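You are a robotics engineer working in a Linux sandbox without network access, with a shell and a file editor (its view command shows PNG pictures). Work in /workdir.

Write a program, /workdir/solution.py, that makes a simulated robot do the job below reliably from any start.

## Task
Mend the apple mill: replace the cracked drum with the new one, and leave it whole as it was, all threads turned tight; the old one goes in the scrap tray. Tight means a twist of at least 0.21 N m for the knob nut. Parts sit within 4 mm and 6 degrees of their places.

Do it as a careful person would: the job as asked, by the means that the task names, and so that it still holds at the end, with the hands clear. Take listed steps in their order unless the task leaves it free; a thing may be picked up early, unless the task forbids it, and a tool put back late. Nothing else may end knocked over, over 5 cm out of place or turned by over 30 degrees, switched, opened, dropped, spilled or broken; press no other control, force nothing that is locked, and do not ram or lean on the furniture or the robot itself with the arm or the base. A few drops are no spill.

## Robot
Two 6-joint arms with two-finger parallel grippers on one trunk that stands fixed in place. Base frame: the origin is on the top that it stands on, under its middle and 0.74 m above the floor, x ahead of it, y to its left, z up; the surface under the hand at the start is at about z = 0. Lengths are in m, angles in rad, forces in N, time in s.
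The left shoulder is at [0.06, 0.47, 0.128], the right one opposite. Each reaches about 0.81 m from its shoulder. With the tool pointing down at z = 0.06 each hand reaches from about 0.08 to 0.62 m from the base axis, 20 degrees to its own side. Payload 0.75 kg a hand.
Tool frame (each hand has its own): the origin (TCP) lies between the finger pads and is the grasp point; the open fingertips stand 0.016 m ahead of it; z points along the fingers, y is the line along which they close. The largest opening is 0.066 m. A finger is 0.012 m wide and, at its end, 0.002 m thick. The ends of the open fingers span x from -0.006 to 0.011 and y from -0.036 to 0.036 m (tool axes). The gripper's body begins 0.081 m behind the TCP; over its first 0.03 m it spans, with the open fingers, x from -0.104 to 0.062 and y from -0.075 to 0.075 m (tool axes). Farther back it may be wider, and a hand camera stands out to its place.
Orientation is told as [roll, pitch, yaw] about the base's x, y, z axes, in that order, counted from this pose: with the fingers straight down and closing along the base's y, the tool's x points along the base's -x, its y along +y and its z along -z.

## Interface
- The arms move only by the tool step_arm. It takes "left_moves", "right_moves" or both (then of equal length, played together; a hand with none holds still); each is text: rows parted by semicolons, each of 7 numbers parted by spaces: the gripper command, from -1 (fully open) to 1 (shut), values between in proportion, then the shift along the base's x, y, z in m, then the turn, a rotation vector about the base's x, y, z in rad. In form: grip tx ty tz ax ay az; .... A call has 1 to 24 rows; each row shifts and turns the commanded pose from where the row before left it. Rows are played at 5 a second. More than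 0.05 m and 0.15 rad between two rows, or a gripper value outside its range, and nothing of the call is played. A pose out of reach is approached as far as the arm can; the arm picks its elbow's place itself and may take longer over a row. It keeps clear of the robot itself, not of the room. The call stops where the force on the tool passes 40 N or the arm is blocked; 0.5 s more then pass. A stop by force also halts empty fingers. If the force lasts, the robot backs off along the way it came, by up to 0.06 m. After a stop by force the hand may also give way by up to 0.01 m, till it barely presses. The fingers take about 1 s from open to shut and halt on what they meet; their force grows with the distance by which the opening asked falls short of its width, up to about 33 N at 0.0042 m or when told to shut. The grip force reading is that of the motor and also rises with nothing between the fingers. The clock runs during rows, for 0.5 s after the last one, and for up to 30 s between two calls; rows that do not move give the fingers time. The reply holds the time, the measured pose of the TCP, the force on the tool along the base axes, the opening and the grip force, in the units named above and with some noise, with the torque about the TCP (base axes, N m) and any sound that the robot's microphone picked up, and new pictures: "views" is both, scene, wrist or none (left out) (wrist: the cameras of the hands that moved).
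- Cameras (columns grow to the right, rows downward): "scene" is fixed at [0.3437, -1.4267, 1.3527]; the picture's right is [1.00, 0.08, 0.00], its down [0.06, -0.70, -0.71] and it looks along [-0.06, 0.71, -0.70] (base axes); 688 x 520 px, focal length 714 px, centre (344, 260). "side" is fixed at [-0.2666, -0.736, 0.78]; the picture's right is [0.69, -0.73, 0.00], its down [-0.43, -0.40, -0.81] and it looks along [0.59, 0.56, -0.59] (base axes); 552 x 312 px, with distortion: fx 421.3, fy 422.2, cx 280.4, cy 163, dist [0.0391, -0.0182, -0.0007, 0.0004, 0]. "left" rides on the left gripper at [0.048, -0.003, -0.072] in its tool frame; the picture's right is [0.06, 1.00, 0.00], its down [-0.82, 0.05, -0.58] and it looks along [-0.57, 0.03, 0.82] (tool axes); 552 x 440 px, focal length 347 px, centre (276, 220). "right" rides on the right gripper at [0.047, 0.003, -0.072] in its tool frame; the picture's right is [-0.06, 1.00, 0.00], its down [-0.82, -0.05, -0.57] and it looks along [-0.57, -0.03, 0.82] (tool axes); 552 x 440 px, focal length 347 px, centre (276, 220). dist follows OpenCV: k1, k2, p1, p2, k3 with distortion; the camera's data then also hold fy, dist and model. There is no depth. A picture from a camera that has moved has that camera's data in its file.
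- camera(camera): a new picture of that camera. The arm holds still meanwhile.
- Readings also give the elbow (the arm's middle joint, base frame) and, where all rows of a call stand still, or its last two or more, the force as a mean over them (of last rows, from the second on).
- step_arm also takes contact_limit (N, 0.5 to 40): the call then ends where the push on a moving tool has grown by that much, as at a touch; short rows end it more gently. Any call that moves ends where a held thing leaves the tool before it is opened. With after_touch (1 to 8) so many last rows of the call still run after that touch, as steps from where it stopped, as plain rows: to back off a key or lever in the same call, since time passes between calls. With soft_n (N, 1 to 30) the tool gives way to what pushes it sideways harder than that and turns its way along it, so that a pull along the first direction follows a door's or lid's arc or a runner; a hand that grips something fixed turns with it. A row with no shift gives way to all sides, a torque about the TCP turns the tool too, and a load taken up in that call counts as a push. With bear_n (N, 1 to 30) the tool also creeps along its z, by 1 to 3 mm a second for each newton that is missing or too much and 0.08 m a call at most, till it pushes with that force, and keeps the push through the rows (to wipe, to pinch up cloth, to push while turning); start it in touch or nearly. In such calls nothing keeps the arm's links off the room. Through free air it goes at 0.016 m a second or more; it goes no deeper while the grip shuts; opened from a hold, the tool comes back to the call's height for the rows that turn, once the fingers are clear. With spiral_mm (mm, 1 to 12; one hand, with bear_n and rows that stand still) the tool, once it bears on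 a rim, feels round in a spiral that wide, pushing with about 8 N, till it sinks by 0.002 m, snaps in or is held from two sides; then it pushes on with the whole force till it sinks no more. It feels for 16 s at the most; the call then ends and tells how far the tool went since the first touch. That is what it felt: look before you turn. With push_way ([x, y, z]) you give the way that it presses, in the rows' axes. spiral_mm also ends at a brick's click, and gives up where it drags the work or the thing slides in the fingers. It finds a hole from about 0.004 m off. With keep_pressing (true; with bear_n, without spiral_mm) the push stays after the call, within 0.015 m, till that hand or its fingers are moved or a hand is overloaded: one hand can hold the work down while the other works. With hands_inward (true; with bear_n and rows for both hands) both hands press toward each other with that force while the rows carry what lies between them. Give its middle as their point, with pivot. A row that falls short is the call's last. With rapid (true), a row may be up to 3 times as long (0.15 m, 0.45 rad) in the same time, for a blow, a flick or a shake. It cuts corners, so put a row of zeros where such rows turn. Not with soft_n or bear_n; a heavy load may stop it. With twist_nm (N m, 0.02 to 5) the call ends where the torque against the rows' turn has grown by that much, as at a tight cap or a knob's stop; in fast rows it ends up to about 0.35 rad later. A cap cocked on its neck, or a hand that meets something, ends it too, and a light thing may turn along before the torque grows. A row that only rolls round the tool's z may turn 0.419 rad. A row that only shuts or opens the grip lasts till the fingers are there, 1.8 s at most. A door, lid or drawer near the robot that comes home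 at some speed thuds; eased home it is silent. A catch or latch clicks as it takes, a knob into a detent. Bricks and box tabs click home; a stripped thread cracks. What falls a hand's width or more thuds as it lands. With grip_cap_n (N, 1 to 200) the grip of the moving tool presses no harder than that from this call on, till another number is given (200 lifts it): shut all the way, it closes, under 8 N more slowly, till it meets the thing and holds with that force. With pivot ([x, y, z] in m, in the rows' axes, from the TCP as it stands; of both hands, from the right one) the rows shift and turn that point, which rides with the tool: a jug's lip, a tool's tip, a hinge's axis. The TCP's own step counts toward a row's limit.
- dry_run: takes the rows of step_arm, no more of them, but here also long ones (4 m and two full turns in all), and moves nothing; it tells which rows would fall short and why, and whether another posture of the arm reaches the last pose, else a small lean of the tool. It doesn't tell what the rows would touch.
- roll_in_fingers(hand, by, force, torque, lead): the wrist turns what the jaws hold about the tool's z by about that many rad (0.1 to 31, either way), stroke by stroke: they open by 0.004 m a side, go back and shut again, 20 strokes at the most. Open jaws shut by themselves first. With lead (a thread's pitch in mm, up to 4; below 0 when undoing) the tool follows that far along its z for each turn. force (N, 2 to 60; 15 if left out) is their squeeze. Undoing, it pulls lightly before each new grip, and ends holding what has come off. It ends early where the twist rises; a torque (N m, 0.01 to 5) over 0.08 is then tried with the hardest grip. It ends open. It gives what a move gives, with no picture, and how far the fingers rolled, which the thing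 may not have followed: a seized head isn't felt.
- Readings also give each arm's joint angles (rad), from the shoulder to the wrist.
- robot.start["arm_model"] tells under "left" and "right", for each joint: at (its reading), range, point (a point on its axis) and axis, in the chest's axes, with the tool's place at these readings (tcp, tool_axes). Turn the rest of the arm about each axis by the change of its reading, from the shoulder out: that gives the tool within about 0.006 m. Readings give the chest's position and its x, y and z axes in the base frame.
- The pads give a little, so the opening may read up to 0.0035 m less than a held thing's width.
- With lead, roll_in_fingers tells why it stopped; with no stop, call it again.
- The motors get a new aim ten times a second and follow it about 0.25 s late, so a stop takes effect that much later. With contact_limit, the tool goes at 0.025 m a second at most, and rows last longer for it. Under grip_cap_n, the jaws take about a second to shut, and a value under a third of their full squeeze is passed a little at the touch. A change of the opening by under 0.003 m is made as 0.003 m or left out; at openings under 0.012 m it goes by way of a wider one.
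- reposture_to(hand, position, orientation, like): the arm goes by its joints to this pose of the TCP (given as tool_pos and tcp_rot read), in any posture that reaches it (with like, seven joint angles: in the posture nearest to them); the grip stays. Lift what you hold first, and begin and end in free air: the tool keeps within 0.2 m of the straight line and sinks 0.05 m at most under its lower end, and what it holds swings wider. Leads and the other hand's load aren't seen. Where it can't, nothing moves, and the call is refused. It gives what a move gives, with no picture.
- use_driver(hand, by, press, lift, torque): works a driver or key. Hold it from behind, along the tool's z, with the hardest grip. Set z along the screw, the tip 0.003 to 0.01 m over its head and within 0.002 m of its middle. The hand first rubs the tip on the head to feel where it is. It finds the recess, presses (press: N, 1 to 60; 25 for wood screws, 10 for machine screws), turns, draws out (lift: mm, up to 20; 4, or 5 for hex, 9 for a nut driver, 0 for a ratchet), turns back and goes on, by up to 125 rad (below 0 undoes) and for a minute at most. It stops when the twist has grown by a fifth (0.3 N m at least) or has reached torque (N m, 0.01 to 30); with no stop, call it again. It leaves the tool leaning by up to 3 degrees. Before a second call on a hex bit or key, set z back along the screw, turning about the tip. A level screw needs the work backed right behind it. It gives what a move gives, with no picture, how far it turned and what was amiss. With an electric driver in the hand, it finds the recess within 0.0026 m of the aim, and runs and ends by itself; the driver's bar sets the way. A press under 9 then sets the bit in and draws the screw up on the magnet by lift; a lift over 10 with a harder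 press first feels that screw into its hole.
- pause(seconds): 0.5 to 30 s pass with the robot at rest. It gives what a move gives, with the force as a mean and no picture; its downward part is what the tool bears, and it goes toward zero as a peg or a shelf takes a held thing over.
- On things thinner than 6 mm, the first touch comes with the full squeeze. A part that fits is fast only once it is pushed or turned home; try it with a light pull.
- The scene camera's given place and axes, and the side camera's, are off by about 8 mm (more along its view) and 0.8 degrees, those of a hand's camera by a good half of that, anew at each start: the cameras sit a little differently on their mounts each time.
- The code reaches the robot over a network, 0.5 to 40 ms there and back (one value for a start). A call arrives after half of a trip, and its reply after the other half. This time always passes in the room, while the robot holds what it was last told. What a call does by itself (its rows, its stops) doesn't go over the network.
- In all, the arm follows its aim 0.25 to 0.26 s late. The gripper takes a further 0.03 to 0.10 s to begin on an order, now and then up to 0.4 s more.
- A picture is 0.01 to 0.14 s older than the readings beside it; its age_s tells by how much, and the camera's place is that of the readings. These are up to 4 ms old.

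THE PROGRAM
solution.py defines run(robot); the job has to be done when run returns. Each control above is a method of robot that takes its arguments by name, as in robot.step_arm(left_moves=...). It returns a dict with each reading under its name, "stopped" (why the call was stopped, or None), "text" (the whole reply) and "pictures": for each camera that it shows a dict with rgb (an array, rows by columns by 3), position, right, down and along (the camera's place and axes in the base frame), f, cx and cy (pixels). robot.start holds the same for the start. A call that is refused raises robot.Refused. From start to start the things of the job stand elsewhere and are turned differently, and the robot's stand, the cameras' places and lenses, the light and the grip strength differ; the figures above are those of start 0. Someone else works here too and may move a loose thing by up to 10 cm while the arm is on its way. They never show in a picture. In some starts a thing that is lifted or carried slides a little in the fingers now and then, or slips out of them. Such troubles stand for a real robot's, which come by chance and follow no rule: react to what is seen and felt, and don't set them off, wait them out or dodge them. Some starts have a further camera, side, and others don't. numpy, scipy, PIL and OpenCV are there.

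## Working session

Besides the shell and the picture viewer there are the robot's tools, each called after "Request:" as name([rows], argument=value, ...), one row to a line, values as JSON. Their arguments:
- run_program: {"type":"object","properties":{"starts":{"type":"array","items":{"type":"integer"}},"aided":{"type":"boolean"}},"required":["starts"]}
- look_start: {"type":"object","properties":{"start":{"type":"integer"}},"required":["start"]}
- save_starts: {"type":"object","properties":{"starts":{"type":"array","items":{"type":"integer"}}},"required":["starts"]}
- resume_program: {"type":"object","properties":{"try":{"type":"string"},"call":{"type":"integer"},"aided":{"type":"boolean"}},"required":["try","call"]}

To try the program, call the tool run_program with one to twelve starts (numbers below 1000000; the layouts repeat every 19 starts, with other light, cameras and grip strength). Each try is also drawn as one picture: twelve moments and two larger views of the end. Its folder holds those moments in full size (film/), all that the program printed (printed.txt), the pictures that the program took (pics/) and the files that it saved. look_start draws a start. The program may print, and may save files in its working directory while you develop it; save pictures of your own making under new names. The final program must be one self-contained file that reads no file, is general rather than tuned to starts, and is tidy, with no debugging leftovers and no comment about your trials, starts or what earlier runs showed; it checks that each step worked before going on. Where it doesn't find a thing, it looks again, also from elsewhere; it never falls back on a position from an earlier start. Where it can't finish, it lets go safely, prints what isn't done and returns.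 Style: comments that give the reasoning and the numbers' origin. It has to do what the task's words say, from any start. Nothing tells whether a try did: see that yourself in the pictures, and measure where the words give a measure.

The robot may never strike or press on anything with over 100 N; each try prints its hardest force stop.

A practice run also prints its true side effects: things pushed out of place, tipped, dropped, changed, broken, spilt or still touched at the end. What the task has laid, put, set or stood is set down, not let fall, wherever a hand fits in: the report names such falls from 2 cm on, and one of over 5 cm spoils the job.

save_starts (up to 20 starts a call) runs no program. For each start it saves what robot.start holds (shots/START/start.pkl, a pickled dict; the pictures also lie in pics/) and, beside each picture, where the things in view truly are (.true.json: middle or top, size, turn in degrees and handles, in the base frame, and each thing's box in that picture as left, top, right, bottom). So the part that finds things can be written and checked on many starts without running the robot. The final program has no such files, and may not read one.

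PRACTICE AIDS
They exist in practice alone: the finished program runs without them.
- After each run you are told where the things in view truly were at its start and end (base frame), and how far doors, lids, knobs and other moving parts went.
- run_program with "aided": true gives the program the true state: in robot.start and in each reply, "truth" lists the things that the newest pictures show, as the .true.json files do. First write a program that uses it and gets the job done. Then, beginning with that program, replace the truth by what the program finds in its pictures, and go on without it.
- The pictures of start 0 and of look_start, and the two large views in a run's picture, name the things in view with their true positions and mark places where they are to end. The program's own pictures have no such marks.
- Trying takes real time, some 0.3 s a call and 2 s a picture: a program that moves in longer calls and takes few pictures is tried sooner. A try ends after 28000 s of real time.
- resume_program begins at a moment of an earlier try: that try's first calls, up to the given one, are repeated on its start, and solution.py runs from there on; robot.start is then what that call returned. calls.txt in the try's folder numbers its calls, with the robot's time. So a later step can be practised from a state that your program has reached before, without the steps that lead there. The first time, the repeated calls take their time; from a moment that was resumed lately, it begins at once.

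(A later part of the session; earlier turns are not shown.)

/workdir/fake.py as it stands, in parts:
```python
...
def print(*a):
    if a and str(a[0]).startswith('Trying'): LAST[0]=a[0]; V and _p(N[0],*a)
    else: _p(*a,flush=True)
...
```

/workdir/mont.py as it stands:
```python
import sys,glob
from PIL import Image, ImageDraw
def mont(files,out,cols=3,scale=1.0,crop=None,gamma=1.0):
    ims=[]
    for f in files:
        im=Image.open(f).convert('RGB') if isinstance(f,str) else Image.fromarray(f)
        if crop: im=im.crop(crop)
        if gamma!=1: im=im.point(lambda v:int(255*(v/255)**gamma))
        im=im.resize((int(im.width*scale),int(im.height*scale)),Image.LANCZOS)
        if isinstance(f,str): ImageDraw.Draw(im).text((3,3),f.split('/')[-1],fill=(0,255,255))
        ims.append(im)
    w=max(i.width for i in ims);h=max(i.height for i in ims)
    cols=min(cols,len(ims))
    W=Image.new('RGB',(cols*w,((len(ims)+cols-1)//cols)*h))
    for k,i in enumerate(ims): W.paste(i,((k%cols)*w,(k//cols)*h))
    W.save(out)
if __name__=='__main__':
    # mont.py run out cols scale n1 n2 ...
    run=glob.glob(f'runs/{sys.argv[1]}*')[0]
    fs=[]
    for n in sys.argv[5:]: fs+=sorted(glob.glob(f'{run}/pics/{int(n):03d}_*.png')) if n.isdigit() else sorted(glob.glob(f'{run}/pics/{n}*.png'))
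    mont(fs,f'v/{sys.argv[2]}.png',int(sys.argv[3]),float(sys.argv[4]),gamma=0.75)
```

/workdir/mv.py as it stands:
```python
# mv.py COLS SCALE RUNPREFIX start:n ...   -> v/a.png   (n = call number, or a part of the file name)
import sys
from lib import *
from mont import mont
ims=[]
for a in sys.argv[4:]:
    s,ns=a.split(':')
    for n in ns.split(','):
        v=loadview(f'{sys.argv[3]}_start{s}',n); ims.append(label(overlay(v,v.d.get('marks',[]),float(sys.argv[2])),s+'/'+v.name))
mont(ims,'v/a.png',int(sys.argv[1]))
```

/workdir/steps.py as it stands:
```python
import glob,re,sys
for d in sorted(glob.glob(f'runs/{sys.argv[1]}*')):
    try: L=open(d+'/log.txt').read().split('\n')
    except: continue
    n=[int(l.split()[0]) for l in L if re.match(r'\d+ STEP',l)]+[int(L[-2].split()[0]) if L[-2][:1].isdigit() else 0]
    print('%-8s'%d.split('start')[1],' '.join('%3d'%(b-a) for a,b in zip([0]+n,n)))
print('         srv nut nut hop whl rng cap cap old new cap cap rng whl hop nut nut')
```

Request:
run_program(starts=[14,15,16,17,18,0,1,8,9,13], aided=true)

```text
start 14: the program ran to its end; ended at 1065 s after 648 calls; force stops 0; side effects: none; picture: runs/037_start14/film.png
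truly, at the start (base frame, m): new drum middle [0.073, 0.249, 0.03], turned 14.0 degrees; spacer ring middle [0.155, -0.082, 0.089], turned 90.0 degrees; handwheel middle [0.155, -0.114, 0.09], turned 90.0 degrees; bearing cap middle [0.155, 0.048, 0.104], turned -90.0 degrees; bearing cap middle [0.155, -0.068, 0.104], turned -90.0 degrees; wooden hopper middle [0.155, -0.01, 0.146], turned -90.0 degrees; knob nut middle [0.191, 0.048, 0.166], turned -90.0 degrees; knob nut middle [0.119, -0.068, 0.166], turned -90.0 degrees; cracked drum middle [0.155, -0.027, 0.09], turned -90.0 degrees; scrap tray inside top [0.33, 0.25, 0.004], turned -90.0 degrees; leaflet middle [0.5, -0.414, 0.133], turned -78.0 degrees; scrap tray middle [0.33, 0.25, 0.013], turned -90.0 degrees; drum stand middle [0.131, 0.254, 0.018], turned -71.0 degrees; slotted block middle [0.13, -0.272, 0.009], turned -90.0 degrees
truly, at the end (base frame, m): new drum middle [0.073, 0.249, 0.03], turned 14.0 degrees; spacer ring middle [0.271, -0.242, 0.012], turned -135.0 degrees; handwheel middle [0.128, -0.315, 0.054], turned 179.0 degrees; bearing cap middle [0.155, 0.048, 0.104], turned -90.0 degrees; bearing cap middle [0.155, -0.068, 0.104], turned -90.0 degrees; wooden hopper middle [0.437, -0.075, 0.028], turned -135.0 degrees; knob nut middle [0.317, 0.043, 0.04], turned -90.0 degrees; knob nut middle [0.301, -0.15, 0.04], turned -91.0 degrees; cracked drum middle [0.155, -0.027, 0.09], turned -90.0 degrees; scrap tray inside top [0.33, 0.25, 0.004], turned -90.0 degrees; slotted block middle [0.128, -0.274, 0.009], turned -91.0 degrees; leaflet middle [0.5, -0.414, 0.133], turned -78.0 degrees; scrap tray middle [0.33, 0.25, 0.013], turned -90.0 degrees; drum stand middle [0.131, 0.254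, 0.018], turned -71.0 degrees
284 Trying again: the handwheel does not go into the slot.
FAILED 4 Trouble('the spacer ring could not be put in its place')

start 15: the program ran to its end; ended at 1755 s after 979 calls; force stops 0; side effects: none; picture: runs/037_start15/film.png
truly, at the start (base frame, m): new drum middle [0.163, 0.079, 0.024], turned -15.0 degrees; spacer ring middle [0.255, -0.133, 0.089], turned 90.0 degrees; handwheel middle [0.255, -0.164, 0.09], turned 90.0 degrees; bearing cap middle [0.255, -0.002, 0.104], turned -90.0 degrees; bearing cap middle [0.255, -0.118, 0.104], turned -90.0 degrees; wooden hopper middle [0.255, -0.06, 0.146], turned -90.0 degrees; knob nut middle [0.291, -0.002, 0.166], turned -90.0 degrees; knob nut middle [0.219, -0.118, 0.166], turned -90.0 degrees; cracked drum middle [0.255, -0.077, 0.09], turned -90.0 degrees; scrap tray inside top [0.43, 0.2, 0.004], turned -90.0 degrees; drum stand middle [0.27, 0.19, 0.018], turned -90.0 degrees; slotted block middle [0.23, -0.322, 0.009], turned -90.0 degrees; scrap tray middle [0.43, 0.2, 0.013], turned -90.0 degrees
truly, at the end (base frame, m): new drum middle [0.255, -0.078, 0.09], turned -90.0 degrees; handwheel middle [0.256, -0.164, 0.089], turned -180.0 degrees; bearing cap middle [0.255, -0.118, 0.104], turned -90.0 degrees; wooden hopper middle [0.254, -0.059, 0.146], turned -90.0 degrees; knob nut middle [0.291, -0.002, 0.166], turned -118.0 degrees; knob nut middle [0.219, -0.118, 0.166], turned 51.0 degrees; cracked drum middle [0.431, 0.196, 0.027], turned -89.0 degrees; scrap tray inside top [0.43, 0.2, 0.004], turned -90.0 degrees; slotted block middle [0.23, -0.325, 0.009], turned -90.0 degrees; leaflet middle [0.58, -0.359, 0.133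], turned -70.0 degrees; drum stand middle [0.27, 0.19, 0.018], turned -90.0 degrees
364 Trying again: the bearing cap does not come free.
979 DONE t 1755.1 cpu 164

start 16: the program ran to its end; ended at 1582 s after 874 calls; force stops 0; side effects: none; picture: runs/037_start16/film.png
truly, at the start (base frame, m): new drum middle [0.051, 0.129, 0.028], turned 20.0 degrees; handwheel middle [0.255, -0.064, 0.09], turned 90.0 degrees; bearing cap middle [0.255, 0.098, 0.104], turned -90.0 degrees; bearing cap middle [0.255, -0.018, 0.104], turned -90.0 degrees; wooden hopper middle [0.255, 0.04, 0.146], turned -90.0 degrees; knob nut middle [0.291, 0.098, 0.166], turned -90.0 degrees; knob nut middle [0.219, -0.018, 0.166], turned -90.0 degrees; cracked drum middle [0.255, 0.023, 0.09], turned -90.0 degrees; scrap tray inside top [0.43, 0.3, 0.004], turned -90.0 degrees; drum stand middle [0.127, 0.194, 0.018], turned -59.0 degrees; scrap tray middle [0.43, 0.3, 0.013], turned -90.0 degrees; leaflet middle [0.502, -0.206, 0.133], turned -93.0 degrees; slotted block middle [0.23, -0.222, 0.009], turned -90.0 degrees
truly, at the end (base frame, m): new drum middle [0.255, 0.023, 0.09], turned -90.0 degrees; handwheel middle [0.256, -0.063, 0.089], turned -180.0 degrees; bearing cap middle [0.255, 0.098, 0.104], turned -90.0 degrees; bearing cap middle [0.255, -0.018, 0.104], turned -90.0 degrees; wooden hopper middle [0.254, 0.039, 0.146], turned -90.0 degrees; knob nut middle [0.291, 0.098, 0.166], turned -67.0 degrees; knob nut middle [0.219, -0.018, 0.166], turned -27.0 degrees; cracked drum middle [0.431, 0.299, 0.027], turned -90.0 degrees; scrap tray inside top [0.43, 0.3, 0.004], turned -90.0 degrees; scrap tray middle [0.43, 0.3, 0.013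], turned -90.0 degrees; slotted block middle [0.23, -0.227, 0.009], turned -90.0 degrees; leaflet middle [0.502, -0.206, 0.133], turned -93.0 degrees
874 DONE t 1582.3 cpu 142

start 17: the program ran to its end; ended at 1559 s after 861 calls; force stops 0; side effects: mill nut is still touched; picture: runs/037_start17/film.png
truly, at the start (base frame, m): new drum middle [0.244, 0.057, 0.024], turned 169.0 degrees; spacer ring middle [0.255, -0.133, 0.089], turned 90.0 degrees; handwheel middle [0.255, -0.164, 0.09], turned 90.0 degrees; bearing cap middle [0.255, -0.002, 0.104], turned -90.0 degrees; bearing cap middle [0.255, -0.118, 0.104], turned -90.0 degrees; wooden hopper middle [0.255, -0.06, 0.146], turned -90.0 degrees; knob nut middle [0.291, -0.002, 0.166], turned -90.0 degrees; knob nut middle [0.219, -0.118, 0.166], turned -90.0 degrees; cracked drum middle [0.255, -0.077, 0.09], turned -90.0 degrees; scrap tray inside top [0.43, 0.2, 0.004], turned -90.0 degrees; drum stand middle [0.27, 0.19, 0.018], turned -90.0 degrees; slotted block middle [0.23, -0.322, 0.009], turned -90.0 degrees; scrap tray middle [0.43, 0.2, 0.013], turned -90.0 degrees; leaflet middle [0.526, -0.305, 0.133], turned -99.0 degrees
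truly, at the end (base frame, m): new drum middle [0.255, -0.075, 0.09], turned -90.0 degrees; handwheel middle [0.256, -0.164, 0.089], turned -180.0 degrees; bearing cap middle [0.255, -0.001, 0.104], turned -90.0 degrees; bearing cap middle [0.256, -0.118, 0.104], turned -90.0 degrees; wooden hopper middle [0.256, -0.061, 0.146], turned -90.0 degrees; knob nut middle [0.117, -0.156, 0.06], turned 47.0 degrees; knob nut middle [0.353, -0.259, 0.04], turned -90.0 degrees; cracked drum middle [0.432, 0.195, 0.027], turned -89.0 degrees; scrap tray inside top [0.43, 0.2, 0.004], turned -90.0 degrees; slotted block middle [0.23, -0.324, 0.009], turned -90.0 degrees; drum stand middle [0.27, 0.19, 0.018], turned -90.0 degrees; leaflet middle [0.526, -0.305, 0.133], turned -99.0 degrees
725 Trying again: the right arm stopped: out of reach.
739 Trying again: nothing bears the knob nut.
751 Trying again: nothing bears the knob nut.
763 Trying again: nothing bears the knob nut.
776 Trying again: nothing bears the knob nut.
788 Trying again: nothing bears the knob nut.
800 Trying again: nothing bears the knob nut.
813 Trying again: nothing bears the knob nut.
825 Trying again: nothing bears the knob nut.
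837 Trying again: nothing bears the knob nut.
849 Trying again: nothing bears the knob nut.
861 Trying again: nothing bears the knob nut.
FAILED 14 Trouble('the knob nut could not be put in its place')

start 18: the program ran to its end; ended at 1573 s after 878 calls; force stops 0; side effects: none; picture: runs/037_start18/film.png
truly, at the start (base frame, m): new drum middle [0.156, 0.221, 0.029], turned 31.0 degrees; spacer ring middle [0.255, -0.132, 0.089], turned 90.0 degrees; handwheel middle [0.255, -0.164, 0.09], turned 90.0 degrees; bearing cap middle [0.255, -0.002, 0.104], turned -90.0 degrees; bearing cap middle [0.255, -0.118, 0.104], turned -90.0 degrees; wooden hopper middle [0.255, -0.06, 0.146], turned -90.0 degrees; knob nut middle [0.291, -0.002, 0.166], turned -90.0 degrees; knob nut middle [0.219, -0.118, 0.166], turned -90.0 degrees; cracked drum middle [0.255, -0.077, 0.09], turned -90.0 degrees; scrap tray inside top [0.43, 0.2, 0.004], turned -90.0 degrees; drum stand middle [0.238, 0.224, 0.018], turned -75.0 degrees; scrap tray middle [0.43, 0.2, 0.013], turned -90.0 degrees; slotted block middle [0.23, -0.322, 0.009], turned -90.0 degrees
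truly, at the end (base frame, m): new drum middle [0.255, -0.077, 0.09], turned -90.0 degrees; handwheel middle [0.256, -0.163, 0.089], turned -180.0 degrees; bearing cap middle [0.256, -0.002, 0.104], turned -90.0 degrees; bearing cap middle [0.255, -0.118, 0.104], turned -90.0 degrees; wooden hopper middle [0.255, -0.059, 0.146], turned -90.0 degrees; knob nut middle [0.291, -0.002, 0.166], turned 56.0 degrees; knob nut middle [0.219, -0.118, 0.166], turned -31.0 degrees; cracked drum middle [0.431, 0.196, 0.027], turned -89.0 degrees; scrap tray inside top [0.43, 0.2, 0.004], turned -90.0 degrees; slotted block middle [0.229, -0.324, 0.009], turned -90.0 degrees; leaflet middle [0.596, -0.434, 0.133], turned -82.0 degrees; drum stand middle [0.238, 0.224, 0.018], turned -75.0 degrees
269 Trying again: the handwheel does not go into the slot.
652 Trying again: the hopper is not where it was.
878 DONE t 1572.9 cpu 146

start 0: the program ran to its end; ended at 1525 s after 836 calls; force stops 0; side effects: none; picture: runs/037_start0/film.png
truly, at the start (base frame, m): new drum middle [0.398, -0.022, 0.024], turned 27.0 degrees; spacer ring middle [0.255, -0.132, 0.089], turned 90.0 degrees; handwheel middle [0.255, -0.164, 0.09], turned 90.0 degrees; bearing cap middle [0.255, -0.002, 0.104], turned -90.0 degrees; bearing cap middle [0.255, -0.118, 0.104], turned -90.0 degrees; wooden hopper middle [0.255, -0.06, 0.146], turned -90.0 degrees; knob nut middle [0.291, -0.002, 0.166], turned -90.0 degrees; knob nut middle [0.219, -0.118, 0.166], turned -90.0 degrees; cracked drum middle [0.255, -0.077, 0.09], turned -90.0 degrees; scrap tray inside top [0.43, 0.2, 0.004], turned -90.0 degrees; drum stand middle [0.27, 0.19, 0.018], turned -90.0 degrees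; scrap tray middle [0.43, 0.2, 0.013], turned -90.0 degrees; slotted block middle [0.23, -0.322, 0.009], turned -90.0 degrees
truly, at the end (base frame, m): handwheel middle [0.255, -0.162, 0.089], turned 0.0 degrees; bearing cap middle [0.255, -0.002, 0.104], turned -90.0 degrees; bearing cap middle [0.255, -0.117, 0.104], turned -90.0 degrees; wooden hopper middle [0.255, -0.06, 0.146], turned -90.0 degrees; knob nut middle [0.291, -0.002, 0.166], turned -33.0 degrees; knob nut middle [0.219, -0.118, 0.166], turned 14.0 degrees; cracked drum middle [0.431, 0.201, 0.027], turned -90.0 degrees; scrap tray inside top [0.43, 0.2, 0.004], turned -90.0 degrees; leaflet middle [0.498, -0.461, 0.133], turned -101.0 degrees; slotted block middle [0.229, -0.326, 0.009], turned -90.0 degrees; drum stand middle [0.27, 0.19, 0.018], turned -90.0 degrees
836 DONE t 1525.0 cpu 142

start 1: the program ran to its end; ended at 1703 s after 921 calls; force stops 0; side effects: none; picture: runs/037_start1/film.png
truly, at the start (base frame, m): new drum middle [0.04, 0.18, 0.03], turned -148.0 degrees; handwheel middle [0.205, -0.164, 0.09], turned 90.0 degrees; bearing cap middle [0.205, -0.002, 0.104], turned -90.0 degrees; bearing cap middle [0.205, -0.118, 0.104], turned -90.0 degrees; wooden hopper middle [0.205, -0.06, 0.146], turned -90.0 degrees; knob nut middle [0.241, -0.002, 0.166], turned -90.0 degrees; knob nut middle [0.169, -0.118, 0.166], turned -90.0 degrees; cracked drum middle [0.205, -0.077, 0.09], turned -90.0 degrees; scrap tray inside top [0.38, 0.2, 0.004], turned -90.0 degrees; scrap tray middle [0.38, 0.2, 0.013], turned -90.0 degrees; drum stand middle [0.104, 0.21, 0.018], turned -56.0 degrees; slotted block middle [0.18, -0.322, 0.009], turned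 -90.0 degrees; leaflet middle [0.5, -0.39, 0.133], turned -87.0 degrees
truly, at the end (base frame, m): new drum middle [0.205, -0.075, 0.09], turned -90.0 degrees; handwheel middle [0.206, -0.164, 0.089], turned -180.0 degrees; bearing cap middle [0.205, -0.002, 0.104], turned -90.0 degrees; bearing cap middle [0.205, -0.118, 0.104], turned -89.0 degrees; wooden hopper middle [0.205, -0.06, 0.146], turned -90.0 degrees; knob nut middle [0.241, -0.002, 0.166], turned -89.0 degrees; knob nut middle [0.169, -0.118, 0.166], turned -81.0 degrees; cracked drum middle [0.38, 0.2, 0.027], turned -90.0 degrees; scrap tray inside top [0.38, 0.2, 0.004], turned -90.0 degrees; leaflet middle [0.5, -0.39, 0.133], turned -87.0 degrees; slotted block middle [0.18, -0.322, 0.009], turned -91.0 degrees
288 Trying again: the handwheel does not go into the slot.
359 Trying again: the bearing cap has slipped out of the fingers.
921 DONE t 1703.5 cpu 160

start 8: the program ran to its end; ended at 1573 s after 858 calls; force stops 0; side effects: none; picture: runs/037_start8/film.png
truly, at the start (base frame, m): new drum middle [0.064, 0.144, 0.024], turned -124.0 degrees; spacer ring middle [0.255, -0.133, 0.089], turned 90.0 degrees; handwheel middle [0.255, -0.164, 0.09], turned 90.0 degrees; bearing cap middle [0.255, -0.002, 0.104], turned -90.0 degrees; bearing cap middle [0.255, -0.118, 0.104], turned -90.0 degrees; wooden hopper middle [0.255, -0.06, 0.146], turned -90.0 degrees; knob nut middle [0.291, -0.002, 0.166], turned -90.0 degrees; knob nut middle [0.219, -0.118, 0.166], turned -90.0 degrees; cracked drum middle [0.255, -0.077, 0.09], turned -90.0 degrees; scrap tray inside top [0.43, 0.2, 0.004], turned -90.0 degrees; drum stand middle [0.27, 0.19, 0.018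], turned -90.0 degrees; leaflet middle [0.495, -0.257, 0.133], turned -95.0 degrees; scrap tray middle [0.43, 0.2, 0.013], turned -90.0 degrees; slotted block middle [0.23, -0.322, 0.009], turned -90.0 degrees
truly, at the end (base frame, m): new drum middle [0.255, -0.078, 0.09], turned -90.0 degrees; handwheel middle [0.255, -0.164, 0.089], turned 0.0 degrees; bearing cap middle [0.255, -0.002, 0.104], turned -90.0 degrees; bearing cap middle [0.256, -0.117, 0.104], turned -90.0 degrees; wooden hopper middle [0.255, -0.06, 0.146], turned -90.0 degrees; knob nut middle [0.291, -0.002, 0.166], turned -27.0 degrees; knob nut middle [0.219, -0.118, 0.166], turned 4.0 degrees; cracked drum middle [0.431, 0.199, 0.027], turned -89.0 degrees; scrap tray inside top [0.43, 0.2, 0.004], turned -90.0 degrees; slotted block middle [0.231, -0.323, 0.009], turned -90.0 degrees; leaflet middle [0.495, -0.257, 0.133], turned -95.0 degrees
276 Trying again: the handwheel does not go into the slot.
858 DONE t 1573.4 cpu 142

start 9: the program ran to its end; ended at 1438 s after 861 calls; force stops 0; side effects: none; picture: runs/037_start9/film.png
truly, at the start (base frame, m): new drum middle [0.25, 0.073, 0.024], turned 146.0 degrees; handwheel middle [0.255, -0.164, 0.09], turned 90.0 degrees; bearing cap middle [0.255, -0.002, 0.104], turned -90.0 degrees; bearing cap middle [0.255, -0.118, 0.104], turned -90.0 degrees; wooden hopper middle [0.255, -0.06, 0.146], turned -90.0 degrees; knob nut middle [0.291, -0.002, 0.166], turned -90.0 degrees; knob nut middle [0.219, -0.118, 0.166], turned -90.0 degrees; cracked drum middle [0.255, -0.077, 0.09], turned -90.0 degrees; scrap tray inside top [0.43, 0.2, 0.004], turned -90.0 degrees; drum stand middle [0.27, 0.19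, 0.018], turned -90.0 degrees; slotted block middle [0.23, -0.322, 0.009], turned -90.0 degrees; leaflet middle [0.547, -0.348, 0.133], turned -97.0 degrees; scrap tray middle [0.43, 0.2, 0.013], turned -90.0 degrees
truly, at the end (base frame, m): new drum middle [0.255, -0.078, 0.09], turned -90.0 degrees; spacer ring middle [0.23, -0.304, 0.028], turned 0.0 degrees; handwheel middle [0.23, -0.366, 0.054], turned -180.0 degrees; bearing cap middle [0.119, 0.054, 0.052], turned 45.0 degrees; bearing cap middle [0.369, -0.26, 0.014], turned -135.0 degrees; wooden hopper middle [0.031, 0.197, 0.028], turned -45.0 degrees; knob nut middle [0.112, -0.19, 0.04], turned -90.0 degrees; knob nut middle [0.096, -0.083, 0.04], turned -90.0 degrees; cracked drum middle [0.43, 0.197, 0.027], turned -89.0 degrees; scrap tray inside top [0.43, 0.2, 0.004], turned -90.0 degrees; drum stand middle [0.27, 0.19, 0.018], turned -90.0 degrees; scrap tray middle [0.43, 0.2, 0.013], turned -90.0 degrees; slotted block middle [0.23, -0.326, 0.009], turned -90.0 degrees; leaflet middle [0.547, -0.348, 0.133], turned -97.0 degrees
535 Trying again: the bearing cap has slipped out of the fingers.
FAILED 9 Trouble('the bearing cap could not be put in its place')

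start 13: the program ran to its end; ended at 1748 s after 938 calls; force stops 1, the hardest at 42 N; side effects: none; picture: runs/037_start13/film.png
truly, at the start (base frame, m): new drum middle [0.233, 0.067, 0.024], turned -10.0 degrees; handwheel middle [0.255, -0.164, 0.09], turned 90.0 degrees; bearing cap middle [0.255, -0.002, 0.104], turned -90.0 degrees; bearing cap middle [0.255, -0.118, 0.104], turned -90.0 degrees; wooden hopper middle [0.255, -0.06, 0.146], turned -90.0 degrees; knob nut middle [0.291, -0.002, 0.166], turned -90.0 degrees; knob nut middle [0.219, -0.118, 0.166], turned -90.0 degrees; cracked drum middle [0.255, -0.077, 0.09], turned -90.0 degrees; scrap tray inside top [0.43, 0.2, 0.004], turned -90.0 degrees; drum stand middle [0.27, 0.19, 0.018], turned -90.0 degrees; slotted block middle [0.23, -0.322, 0.009], turned -90.0 degrees; leaflet middle [0.497, -0.387, 0.133], turned -89.0 degrees; scrap tray middle [0.43, 0.2, 0.013], turned -90.0 degrees
truly, at the end (base frame, m): new drum middle [0.255, -0.077, 0.09], turned -90.0 degrees; handwheel middle [0.254, -0.163, 0.089], turned 180.0 degrees; bearing cap middle [0.255, -0.002, 0.104], turned -90.0 degrees; bearing cap middle [0.256, -0.117, 0.104], turned -90.0 degrees; wooden hopper middle [0.255, -0.06, 0.146], turned -90.0 degrees; knob nut middle [0.291, -0.002, 0.166], turned -56.0 degrees; knob nut middle [0.219, -0.118, 0.166], turned 2.0 degrees; cracked drum middle [0.43, 0.196, 0.027], turned -90.0 degrees; scrap tray inside top [0.43, 0.2, 0.004], turned -90.0 degrees; leaflet middle [0.497, -0.387, 0.133], turned -89.0 degrees; slotted block middle [0.231, -0.324, 0.009], turned -91.0 degrees; drum stand middle [0.27, 0.19, 0.018], turned -90.0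 degrees
279 Trying again: the handwheel does not go into the slot.
291 Trying again: the handwheel does not go into the slot.
315 Trying again: the right arm stopped: stopped in row 13 (right hand): the force on the tool passed its limit at 42 N (the readings are from after the stop); the commanded pose is now the measured one.
846 Trying again: the knob nut has slipped out of the fingers.
938 DONE t 1747.8 cpu 157
```

```bash
cd /workdir
python3 steps.py 037; awk '/STEP 4 /{p=1} p' runs/037_start14/log.txt | cut -c1-190 | head -70
```

```text
0         59  75  71  37  51  43  31  28  33  42  50  42  38  31  35  79  81  10
1         55  78  74  32  79  28  61  30  46  43  41  41  82  38  34  76  72  11
13        58  75  74  38 111  41  31  28  38  35  48  39  38  42  38  95  99  10
14        56  81  79  30  57 -303
15        58  86  79  33  52  38  76  32  44  31  67  51  46  35  68  93  79  11
16        57  79  77  27  51  33  32  33  47  39  42  50  47  30  39  87  93  11
17        58  78  72  34  40  32  34  29  52  44  39  41  36  48  49 -686
18        56  77  74  31  61  28  31  28  43  35  61  48  39  36  59  87  74  10
8         58  75  74  35  63  31  34  37  40  41  50  41  47  36  33  77  76  10
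9         58  73  78  34  49  34  37  33  50  76 -522
         srv nut nut hop whl rng cap cap old new cap cap rng whl hop nut nut
303 STEP 4 spacer ring t 556.0 rss 317
303  choose spacer ring NONE
303  choose spacer ring -> table right from [-0.0 -77.3 100.0 -180.0 20.0 -90.0] e0.6 to [119.1 -235.0 21.9 180.0 20.0 -45.0] e0.6 1.9s
306   went r [-0.0 -94.4 147.0 -180.0 20.0 -90.0] miss [0.2 0.3 0.5 0.0 0.0 -0.3]
307   mill r ok 0.78/451 jump [0.3 0.3 0.6 0.0 0.2 0.1]
307   see spacer ring ok 0.76/50 0.00  d [-0.5 -0.4 -0.1 -0.2 1.0 -0.1] err [-0.5 -0.0 0.9] y179.0 t90 
310   mill r ok 0.79/401 jump [-0.0 -0.1 -0.1 -0.0 -0.1 -0.0]
310   see spacer ring ok 0.71/62 0.00  d [-0.1 0.0 -0.1 0.1 -0.6 -0.1] err [-0.6 0.0 0.8] y179.0 t90 
314   closed 22.7 F 33
315   push miss [-1.5 -0.2 -0.3 0.0 0.1 -0.1] F [1.6 7.9 -0.2]
315  choose spacer ring NONE
315  choose spacer ring -> table right from [-1.8 -120.1 99.8 179.2 20.2 -90.4] e0.7 to [119.5 -235.4 23.0 180.0 20.0 -45.0] e0.6 0.3s
318   went r [119.5 -235.4 143.0 180.0 20.0 -45.0] miss [-0.4 1.1 -1.2 0.4 0.1 -0.0]
319   held spacer ring ok 0.86/83 0.86  d [-0.4 -0.0 -0.5 0.8 0.2 0.1] err [-0.7 -0.4 0.3] y-147.0 t90 
322   went r [119.8 -235.4 47.4 179.2 20.2 -44.9] miss [0.4 -0.7 -1.3 -0.1 -0.2 0.2]
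323   held spacer ring ok 0.87/84 0.87  d [-0.2 -0.0 0.3 0.0 0.3 -0.1] err [-0.9 -0.2 -0.6] y-139.0 t90 
325   push miss [1.2 0.0 -0.2 0.1 -0.1 0.2] F [1.5 0.9 3.3]
326   push miss [1.1 -0.2 0.6 0.1 -0.1 0.1] F [1.4 1.2 3.0]
327   push miss [1.5 0.7 3.4 0.4 -0.1 -0.3] F [1.2 -2.4 13.7]
332   see spacer ring ok 0.82/64 0.83  d [4.1 3.7 -0.1 -0.9 0.2 -0.6] err [-0.6 -0.2 -0.9] y-136.0 t90 
332  choose spacer ring NONE
332  choose spacer ring -> table right from [124.7 -230.5 21.2 179.6 19.7 -46.1] e0.6 to [119.1 -235.0 21.9 180.0 20.0 -45.0] e0.6 1.9s
334   went r [136.6 -242.3 68.2 179.6 19.7 -46.1] miss [0.2 -0.6 0.1 -0.2 0.2 0.2]
335   see spacer ring ok 0.82/65 0.83  d [-0.0 0.4 -0.3 -0.6 0.7 0.3] err [-0.6 0.2 -1.1] y-136.0 t90 
338   see spacer ring ok 0.85/94 0.85  d [0.2 -0.1 0.4 0.8 -1.2 -0.4] err [-0.4 0.1 -0.7] y-136.0 t90 
340   closed 22.0 F 33
341   push miss [-0.3 -0.4 0.3 -0.2 -0.0 -0.0] F [-0.1 0.0 -4.8]
341  choose spacer ring NONE
341  choose spacer ring -> table right from [123.0 -230.5 39.8 179.8 19.5 -45.9] e0.6 to [118.8 -234.7 20.5 180.0 20.0 -45.0] e0.6 0.3s
344   went r [118.8 -234.7 140.5 180.0 20.0 -45.0] miss [1.1 1.6 1.9 0.4 -0.1 -0.3]
345   held spacer ring ok 0.80/78 0.81  d [0.5 0.0 -1.0 0.3 0.3 0.1] err [-1.4 0.3 -0.4] y-136.0 t91 
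348   went r [118.2 -234.1 44.7 179.8 20.3 -44.8] miss [0.7 0.9 -0.6 -0.0 0.0 0.3]
349   held spacer ring ok 0.86/83 0.85  d [-0.1 0.0 0.2 -0.8 0.1 0.1] err [-0.6 -0.7 0.2] y-135.0 t91 
351   push miss [1.3 0.3 -0.6 -0.1 -0.2 -0.1] F [1.6 0.7 2.3]
352   push miss [1.6 1.1 0.3 0.1 -0.2 -0.4] F [0.3 0.0 3.4]
353   push miss [1.8 1.3 3.2 0.4 -0.2 -0.8] F [2.2 0.5 13.3]
358   see spacer ring ok 0.82/67 0.83  d [0.2 0.1 0.1 -1.9 1.0 -0.2] err [-0.1 -0.2 -0.7] y-136.0 t90 
358  choose spacer ring NONE
358  choose spacer ring -> table right from [121.3 -233.3 21.3 178.3 19.6 -46.5] e0.6 to [119.1 -235.0 21.9 180.0 20.0 -45.0] e0.6 1.8s
361   went r [133.9 -244.4 68.4 178.3 19.6 -46.5] miss [1.5 1.2 2.2 -0.0 -0.1 0.0]
362   see spacer ring ok 0.82/65 0.83  d [-0.1 0.0 -0.3 1.6 -1.6 0.3] err [-0.2 -0.2 -1.0] y-136.0 t90 
365   see spacer ring ok 0.87/97 0.87  d [-0.0 0.3 -0.0 -0.3 0.1 -0.0] err [-0.2 0.1 -1.0] y-136.0 t90 
367   closed 22.4 F 32
368   push miss [-1.0 -0.8 -0.2 -0.2 -0.1 -0.2] F [0.0 0.1 -6.6]
368  choose spacer ring NONE
368  choose spacer ring -> table right from [119.5 -234.9 40.9 -179.6 19.2 -45.8] e0.6 to [119.7 -235.6 22.4 180.0 20.0 -45.0] e0.6 0.3s
372   went r [119.7 -235.6 142.4 180.0 20.0 -45.0] miss [1.2 0.0 -0.4 0.2 0.2 0.2]
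373   held spacer ring ok 0.82/80 0.83  d [0.4 -0.0 -1.4 0.2 -0.1 0.1] err [-0.4 -0.2 -0.3] y-136.0 t91 
376   went r [119.1 -235.0 46.2 179.8 19.9 -44.9] miss [-0.2 -0.8 -0.3 -0.4 0.0 -0.1]
377   held spacer ring ok 0.85/84 0.86  d [-0.1 0.0 0.3 -0.5 0.1 0.1] err [-0.5 -0.5 -0.6] y-135.0 t90 
379   push miss [0.3 0.4 -0.1 -0.0 -0.1 -0.1] F [2.6 1.5 3.0]
380   push miss [0.3 -0.2 1.2 0.0 -0.0 -0.0] F [1.0 1.3 2.7]
381   push miss [0.7 0.4 3.5 0.3 0.0 -0.4] F [-0.6 -2.1 13.3]
386   see spacer ring ok 0.84/67 0.85  d [-0.0 0.6 -0.3 -0.5 -0.3 -0.2] err [-0.6 -0.7 -0.9] y-135.0 t90 
386  choose spacer ring NONE
386  choose spacer ring -> table right from [119.7 -234.0 21.1 -180.0 19.6 -45.6] e0.6 to [119.1 -235.0 21.9 180.0 20.0 -45.0] e0.6 1.9s
388   went r [131.4 -246.0 68.2 -180.0 19.6 -45.6] miss [-0.5 -0.6 -0.4 0.2 0.3 0.1]
389   see spacer ring ok 0.84/68 0.84  d [-0.0 0.2 -0.1 -0.4 0.4 -0.0] err [-0.6 -0.5 -1.0] y-135.0 t90 
392   see spacer ring ok 0.86/95 0.86  d [-0.2 -0.1 0.1 0.7 -0.8 0.3] err [-0.8 -0.6 -0.8] y-135.0 t90 
399   closed 22.4 F 34
400   push miss [-1.1 -0.7 -0.7 -0.4 0.0 -0.2] F [0.4 -0.5 -6.5]
400  choose spacer ring NONE
400  choose spacer ring -> table right from [118.3 -235.8 39.3 -179.9 19.5 -45.4] e0.6 to [119.6 -235.5 21.4 180.0 20.0 -45.0] e0.6 0.3s
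403   went r [119.6 -235.5 141.4 180.0 20.0 -45.0] miss [-0.9 -0.2 -0.2 -0.2 -0.0 0.0]
404   held spacer ring ok 0.82/80 0.82  d [-0.2 -0.0 -1.2 0.8 0.2 0.4] err [-0.8 -0.0 0.1] y-136.0 t90 
407   went r [119.5 -235.3 45.1 179.3 20.2 -44.6] miss [0.1 0.7 1.7 0.3 0.0 0.2]
408   held spacer ring ok 0.86/86 0.86  d [-0.1 0.0 0.2 -0.8 0.1 0.1] err [-0.2 0.2 -0.5] y-136.0 t91 
410   push miss [1.2 -0.2 1.1 -0.0 -0.0 -0.0] F [1.1 1.7 3.4]
411   push miss [1.6 0.3 2.3 0.0 -0.0 -0.3] F [0.9 0.6 3.2]
412   push miss [1.4 0.2 3.5 0.2 0.1 -0.3] F [2.3 -0.1 9.5]
```

```bash
cd /workdir && awk '/STEP 14 /{p=1} p' runs/037_start17/log.txt | cut -c1-190 | head -50; echo; awk '/STEP 9 /{p=1} p' runs/037_start9/log.txt | grep -v "push miss" | cut -c1-190 | head -80
```

```text
686 STEP 14 knob nut t 1285.8 rss 321
686  choose knob nut -> mill right from [-155.4 -108.3 73.8 179.5 -0.2 -67.4] e0.0 to [36.0 58.0 198.0 180.0 0.0 -67.5] e2.2 0.3s
690   went l [48.5 555.6 330.0 180.0 0.0 179.6] miss [0.7 -1.3 0.2 0.0 0.1 -0.4]
693   went r [-155.1 -108.0 123.8 179.5 -0.2 -67.4] miss [-0.5 0.2 0.8 0.3 0.4 -0.3]
694   see knob nut ok 0.75/82 0.75  d [0.2 -0.4 0.2 0.5 -0.2 -0.4] err [-0.5 -0.2 2.3] y-45.0 t0 
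697   see knob nut ok 0.69/98 0.69  d [-0.3 0.1 -0.7 0.1 -0.0 0.4] err [-0.9 -0.2 1.7] y-45.0 t0 
700   closed 29.5 F 31
701   push miss [-0.1 -0.5 -1.0 -0.0 -0.0 -0.0] F [0.6 1.7 -5.5]
701  choose knob nut -> mill right from [-155.8 -110.5 91.9 -179.9 0.2 -67.6] e0.0 to [36.1 57.7 198.0 180.0 0.0 -67.5] e2.2 0.1s
705   went r [35.0 55.5 237.2 -178.5 1.3 -67.5] miss [0.3 -0.8 3.1 0.3 -0.3 0.0]
706   mill r ok 0.86/253 jump [-0.4 0.5 0.1 -0.2 -0.1 0.2]
706   held knob nut ok 0.61/64 0.62  d [2.7 0.1 4.9 -0.0 2.8 -0.1] err [-0.3 0.3 0.3] y-45.0 t2 
707   roll -1.853 tq 0.00 lag -0.005 z 235.5 open 29.5 [1.8 1.0 -1.7]
714   mill r ok 0.67/330 jump [-1.0 0.3 1.0 0.1 -0.2 0.2]
714   held knob nut ok 0.53/62 0.60  d [-1.4 -1.7 0.5 1.3 -0.5 1.7] err [-4.1 -1.3 -0.3] y61.0 t2 
721   mill r ok 0.64/329 jump [-0.1 -0.1 -0.4 -0.0 -0.0 -0.0]
721   held knob nut ok 0.39/48 0.69 WIDE d [9.2 -0.9 -1.7 1.0 8.3 -1.0] err [-2.0 -0.5 -0.9] y63.0 t5 
724    !! step_arm None right hand out of reach, approached as far as the arm can: row 1 (row 1: joint 5 at its end (1 is at the shoulder); short by 0.011 m and 0.052 rad)
725 PRINT Trying again: the right arm stopped: out of reach.
725  choose knob nut NONE
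725  choose knob nut -> table right from [14.0 40.5 189.8 176.2 14.3 40.0] einf to [-153.2 -105.8 75.4 177.6 10.5 22.8] e0.2 0.0s
729   went r [-153.2 -105.8 195.4 177.6 10.5 22.8] miss [0.8 1.2 1.0 0.1 -0.1 -0.4]
730   held knob nut NO 0.17/26 0.33 WIDE d [0.0 0.0 0.0 0.0 0.0 0.0] err [-19.6 -10.4 -28.6] y48.0 t18 
732   went r [-153.2 -105.8 100.4 177.6 10.5 22.8] miss [-0.2 0.3 0.6 -0.2 -0.0 0.0]
733   held knob nut NO 0.17/25 0.36 WIDE d [0.0 0.0 0.0 0.0 0.0 0.0] err [-19.7 -11.7 -27.9] y48.0 t18 
735   push miss [1.8 -0.1 -0.2 0.0 -0.2 -0.3] F [-0.2 1.0 2.4]
736   push miss [-0.3 -0.2 -0.7 0.2 -0.2 -0.3] F [0.6 1.2 2.6]
737   push miss [-0.1 0.2 -0.1 -0.1 -0.1 -0.1] F [-1.0 -2.6 2.1]
738   push miss [-0.2 -0.6 0.3 0.2 -0.2 -0.1] F [0.7 1.0 2.2]
739   push miss [0.1 -0.2 0.8 -0.0 -0.1 -0.0] F [0.6 -0.6 2.3]
739 PRINT Trying again: nothing bears the knob nut.
739  choose knob nut NONE
739  choose knob nut -> table right from [-153.1 -106.0 64.2 177.6 10.4 22.8] e0.2 to [-153.2 -105.8 75.4 177.6 10.5 22.8] e0.2 0.0s
741   went r [-153.2 -105.8 195.4 177.6 10.5 22.8] miss [1.4 -1.8 -0.7 -0.1 -0.4 -0.5]
742   held knob nut NO 0.17/25 0.40 WIDE d [0.0 0.0 0.0 0.0 0.0 0.0] err [-18.9 -10.7 -28.2] y48.0 t18 
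744   went r [-153.2 -105.8 100.4 177.6 10.5 22.8] miss [-0.3 -0.4 -0.3 -0.1 -0.1 0.2]
745   held knob nut NO 0.17/25 0.41 WIDE d [0.0 0.0 0.0 0.0 0.0 0.0] err [-18.8 -11.3 -27.8] y48.0 t18 
747   push miss [-0.0 -0.6 -0.2 0.2 -0.1 0.1] F [-0.2 1.1 3.3]
748   push miss [0.3 -0.4 -1.4 -0.2 -0.1 -0.2] F [0.8 -0.9 2.1]
749   push miss [0.1 -0.1 -0.2 -0.1 0.2 -0.0] F [-0.3 -0.1 1.9]
750   push miss [0.3 -0.6 -0.6 -0.1 0.0 -0.2] F [1.7 1.1 3.3]
751   push miss [-0.1 -0.9 0.8 -0.1 0.0 -0.2] F [-0.2 0.2 3.5]
751 PRINT Trying again: nothing bears the knob nut.
751  choose knob nut NONE
751  choose knob nut -> table right from [-153.3 -106.8 64.2 177.6 10.6 22.7] e0.2 to [-153.2 -105.8 75.4 177.6 10.5 22.8] e0.2 0.0s
753   went r [-153.2 -105.8 195.4 177.6 10.5 22.8] miss [-0.6 -1.4 -0.7 -0.3 -0.3 -0.4]
754   held knob nut NO 0.16/25 0.35 WIDE d [0.0 0.0 0.0 0.0 0.0 0.0] err [-19.0 -11.4 -28.3] y48.0 t18 
756   went r [-153.2 -105.8 100.4 177.6 10.5 22.8] miss [0.6 0.7 -0.6 0.1 -0.1 0.1]
757   held knob nut NO 0.18/27 0.36 WIDE d [0.0 0.0 0.0 0.0 0.0 0.0] err [-18.9 -11.0 -28.1] y48.0 t18 
759   push miss [0.3 0.2 0.6 -0.0 0.2 -0.0] F [-0.2 1.3 2.0]

522 STEP 9 bearing cap t 966.2 rss 309
522  choose bearing cap -> mill left from [31.0 458.2 35.0 -179.8 -14.6 89.9] e0.4 to [14.7 58.0 124.7 180.0 -15.0 0.0] e0.4 0.1s
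526   went l [31.2 445.6 83.3 -179.8 -14.6 89.9] miss [0.3 0.4 -2.1 0.0 0.0 0.3]
527   see bearing cap ok 0.83/165 0.83  d [0.1 -0.3 0.4 -0.1 -0.0 0.0] err [-0.0 1.1 0.7] y0.0 t0 
530   see bearing cap ok 0.80/194 0.81  d [-0.2 0.4 0.2 0.3 0.2 0.2] err [-0.2 1.4 0.8] y0.0 t0 
533   closed 13.6 F 33
534    !! step_arm stopped in row 6 (left hand): the held thing left the tool; the commanded pose is now the measured one stopped in row 6 (left hand): the held thing left the tool; the comm
535 PRINT Trying again: the bearing cap has slipped out of the fingers.
539  search bearing cap
542   went l [83.7 537.7 250.8 180.0 10.0 60.0] miss [0.1 -1.2 0.7 0.1 0.1 0.1]
545   went l [-23.9 537.7 250.8 180.0 10.0 120.0] miss [0.2 1.1 1.0 -0.1 -0.0 0.1]
546   find CAP [36.4 445.4 9.6 -91.8 0.1 82.8] 0.71 0.68 0.78 0.70 0.33 0.31 0.34 0.35 0.36 0.34 0.34 0.33 0.33 0.41 0.38 0.34
546  inspect bearing cap
549   went l [22.5 480.5 107.3 180.0 10.0 90.0] miss [-0.7 -0.1 -0.6 0.2 0.0 -0.2]
550   see bearing cap ok 0.87/136 0.87  d [-1.2 0.7 -1.9 0.2 2.0 0.0] err [0.3 1.8 0.8] y-8.0 t90 
550  choose bearing cap NONE
550  choose bearing cap NONE
550  choose bearing cap -> table left from [24.8 474.8 20.1 -179.8 45.1 82.9] e3.7 to [-127.5 124.8 78.7 -180.0 -45.0 -135.0] e3.2 0.1s
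553   went l [29.4 509.9 55.3 -179.8 45.1 82.9] miss [0.7 1.7 0.2 0.2 0.2 0.4]
554   see bearing cap ok 0.63/85 0.63  d [0.8 -0.8 -0.4 0.1 -0.2 -0.1] err [1.2 1.1 0.4] y-8.0 t90 
557   see bearing cap ok 0.47/77 0.47  d [0.1 0.9 -0.3 0.4 -0.0 0.1] err [1.2 1.9 0.1] y-8.0 t90 
560   closed 27.6 F 33
561  choose bearing cap NONE
561  choose bearing cap NONE
561  choose bearing cap -> table left from [24.4 472.6 38.1 -179.4 44.5 83.0] e3.4 to [-127.5 124.8 77.6 -180.0 -45.0 -135.0] e3.2 0.1s
565   went l [-127.5 124.8 197.6 -180.0 -45.0 -135.0] miss [-1.0 -0.7 -1.6 0.0 -0.1 -0.1]
566   held bearing cap ok 0.85/136 0.84  d [-0.2 -0.0 -0.6 0.1 -0.2 -0.1] err [0.3 0.8 -1.1] y45.0 t90 
568   went l [-127.8 124.5 102.4 -179.9 -45.2 -135.2] miss [1.6 0.8 -2.6 0.4 -0.4 -0.0]
569   held bearing cap ok 0.85/136 0.84  d [-0.0 0.0 -0.0 0.0 -0.0 0.1] err [-0.4 1.1 -0.2] y45.0 t90 
578   see bearing cap ok 0.84/114 0.84  d [-0.1 -0.4 -1.0 0.5 -0.5 0.1] err [-0.1 0.7 -1.2] y45.0 t90 
578  choose bearing cap NONE
578  choose bearing cap NONE
578  choose bearing cap -> table left from [-127.6 123.4 78.1 180.0 -44.7 -134.3] e3.2 to [-127.5 124.8 78.7 -180.0 -45.0 -135.0] e3.2 0.1s
581   went l [-103.1 148.5 113.6 180.0 -44.7 -134.3] miss [-0.0 -1.4 2.4 -0.4 -0.2 0.2]
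582   see bearing cap ok 0.87/116 0.88  d [-0.1 -0.0 -0.2 0.1 -0.1 0.1] err [-0.2 0.7 -1.4] y45.0 t90 
585   see bearing cap ok 0.89/147 0.89  d [0.4 0.5 1.0 0.0 0.2 -0.2] err [0.1 1.1 -0.4] y45.0 t90 
592   closed 28.0 F 33
593  choose bearing cap NONE
593  choose bearing cap NONE
593  choose bearing cap -> table left from [-128.0 124.2 97.5 179.0 -44.7 -134.1] e3.2 to [-127.6 124.7 80.0 -180.0 -45.0 -135.0] e3.2 0.0s
596   went l [-127.6 124.7 200.0 -180.0 -45.0 -135.0] miss [1.0 0.2 -0.8 0.3 -0.1 0.1]
597   held bearing cap ok 0.84/128 0.85  d [0.4 0.4 -0.4 -0.4 0.1 -0.8] err [-0.2 0.9 -0.1] y45.0 t91 
600   went l [-127.7 124.6 104.7 -178.8 -44.9 -136.2] miss [-1.4 0.6 -1.0 0.2 -0.2 -0.5]
601   held bearing cap ok 0.81/122 0.84  d [-0.2 -0.0 0.0 -0.2 -0.0 0.3] err [-0.5 0.8 -0.6] y44.0 t90 
610   see bearing cap ok 0.84/114 0.84  d [-0.2 -0.4 -0.7 0.5 -0.7 0.4] err [-0.1 0.8 -0.9] y46.0 t90 
610  choose bearing cap NONE
610  choose bearing cap NONE
610  choose bearing cap -> table left from [-127.7 122.6 78.3 179.9 -44.7 -133.7] e3.2 to [-127.5 124.8 78.7 -180.0 -45.0 -135.0] e3.2 0.1s
613   went l [-103.3 147.9 113.9 179.9 -44.7 -133.7] miss [-0.3 -1.0 1.7 0.0 -0.2 -0.2]
614   see bearing cap ok 0.84/112 0.84  d [-0.0 0.0 -0.0 0.0 -0.0 -0.1] err [-0.2 0.8 -0.9] y46.0 t90 
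617   see bearing cap ok 0.84/136 0.84  d [0.2 0.4 0.6 -0.1 0.1 -0.0] err [0.1 1.3 -0.3] y46.0 t90 
619   closed 27.6 F 33
620  choose bearing cap NONE
620  choose bearing cap NONE
620  choose bearing cap -> table left from [-128.9 123.2 94.2 179.5 -44.6 -133.8] e3.2 to [-127.8 124.5 78.7 -180.0 -45.0 -135.0] e3.2 0.0s
623   went l [-127.8 124.5 198.7 -180.0 -45.0 -135.0] miss [0.2 0.9 0.0 0.0 -0.1 -0.1]
624   held bearing cap ok 0.83/128 0.83  d [0.1 0.2 -0.8 -0.4 0.2 -0.2] err [0.2 0.5 0.0] y44.0 t90 
627   went l [-128.2 124.2 103.2 -179.4 -44.8 -135.3] miss [-0.4 1.2 -1.1 0.4 -0.0 -0.4]
628   held bearing cap ok 0.81/124 0.81  d [-0.1 0.0 0.1 -0.2 -0.0 0.1] err [0.4 1.5 -0.8] y44.0 t90 
637   see bearing cap ok 0.86/116 0.85  d [0.0 -0.2 -0.7 0.6 -0.7 0.3] err [-0.5 0.5 -0.8] y46.0 t90 
637  choose bearing cap NONE
637  choose bearing cap NONE
637  choose bearing cap -> table left from [-127.0 122.2 78.5 179.9 -44.7 -134.0] e3.2 to [-127.5 124.8 78.7 -180.0 -45.0 -135.0] e3.2 0.1s
639   went l [-102.6 147.5 114.0 179.9 -44.7 -134.0] miss [-0.2 0.3 2.4 -0.1 0.2 -0.2]
640   see bearing cap ok 0.85/112 0.85  d [-0.2 -0.2 -0.2 0.1 -0.0 0.2] err [-0.7 0.3 -0.9] y46.0 t90 
643   see bearing cap ok 0.87/142 0.87  d [0.4 0.5 0.7 -0.0 0.2 -0.3] err [-0.3 0.8 -0.3] y46.0 t90 
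647   closed 27.6 F 33
648  choose bearing cap NONE
648  choose bearing cap NONE
648  choose bearing cap -> table left from [-128.4 124.5 95.5 179.3 -44.4 -134.1] e3.2 to [-127.5 124.8 78.2 -180.0 -45.0 -135.0] e3.2 0.0s
652   went l [-127.5 124.8 198.2 -180.0 -45.0 -135.0] miss [0.9 0.0 0.7 -0.1 -0.3 -0.1]
653   held bearing cap ok 0.83/132 0.83  d [0.1 -0.1 -0.2 0.2 0.3 -0.1] err [-0.4 0.5 -0.6] y45.0 t90 
655   went l [-127.6 124.6 102.9 179.9 -44.7 -135.1] miss [-1.3 0.9 -4.0 0.6 -0.2 -0.4]
656   held bearing cap ok 0.84/133 0.84  d [-0.1 0.0 0.1 -0.0 -0.0 0.1] err [-0.3 1.4 -0.7] y44.0 t90 
665   see bearing cap ok 0.85/117 0.85  d [-0.6 -1.0 -0.7 0.8 -0.6 0.2] err [0.3 1.0 -0.7] y46.0 t90 
665  choose bearing cap NONE
665  choose bearing cap NONE
665  choose bearing cap -> table left from [-127.2 121.7 78.5 179.9 -44.7 -133.9] e3.2 to [-127.5 124.8 78.7 -180.0 -45.0 -135.0] e3.2 0.1s
667   went l [-102.8 147.0 114.1 179.9 -44.7 -133.9] miss [0.3 -1.4 1.5 -0.5 -0.4 -0.2]
668   see bearing cap ok 0.87/117 0.87  d [-0.1 -0.3 -0.2 -0.0 -0.1 0.1] err [0.2 0.8 -0.8] y46.0 t90 
```

```bash
cd /workdir && python3 mv.py 3 0.8 037 17:697,706,714,721,730,733 && python3 -c "
import pickle;s=pickle.load(open('shots/17/start.pkl','rb'));print(s['arm_model']['right']['range'])
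" ; sed -n 719,727p runs/037_start17/calls.txt | cut -c1-400
```

```text
[[-3.05433, 3.05433], [-1.81514, 1.22173], [0.0, 0.0], [0.03491, 3.10669], [-3.05433, 3.05433], [-1.8326, 2.19911], [-3.05433, 3.05433]]
719 1352.1 s step_arm
720 1354.0 s step_arm
721 1354.8 s step_arm
722 1357.7 s step_arm
723 1361.0 s step_arm
724 1361.7 s step_arm
725 1362.5 s reposture_to
726 1365.4 s step_arm
727 1369.1 s step_arm
```

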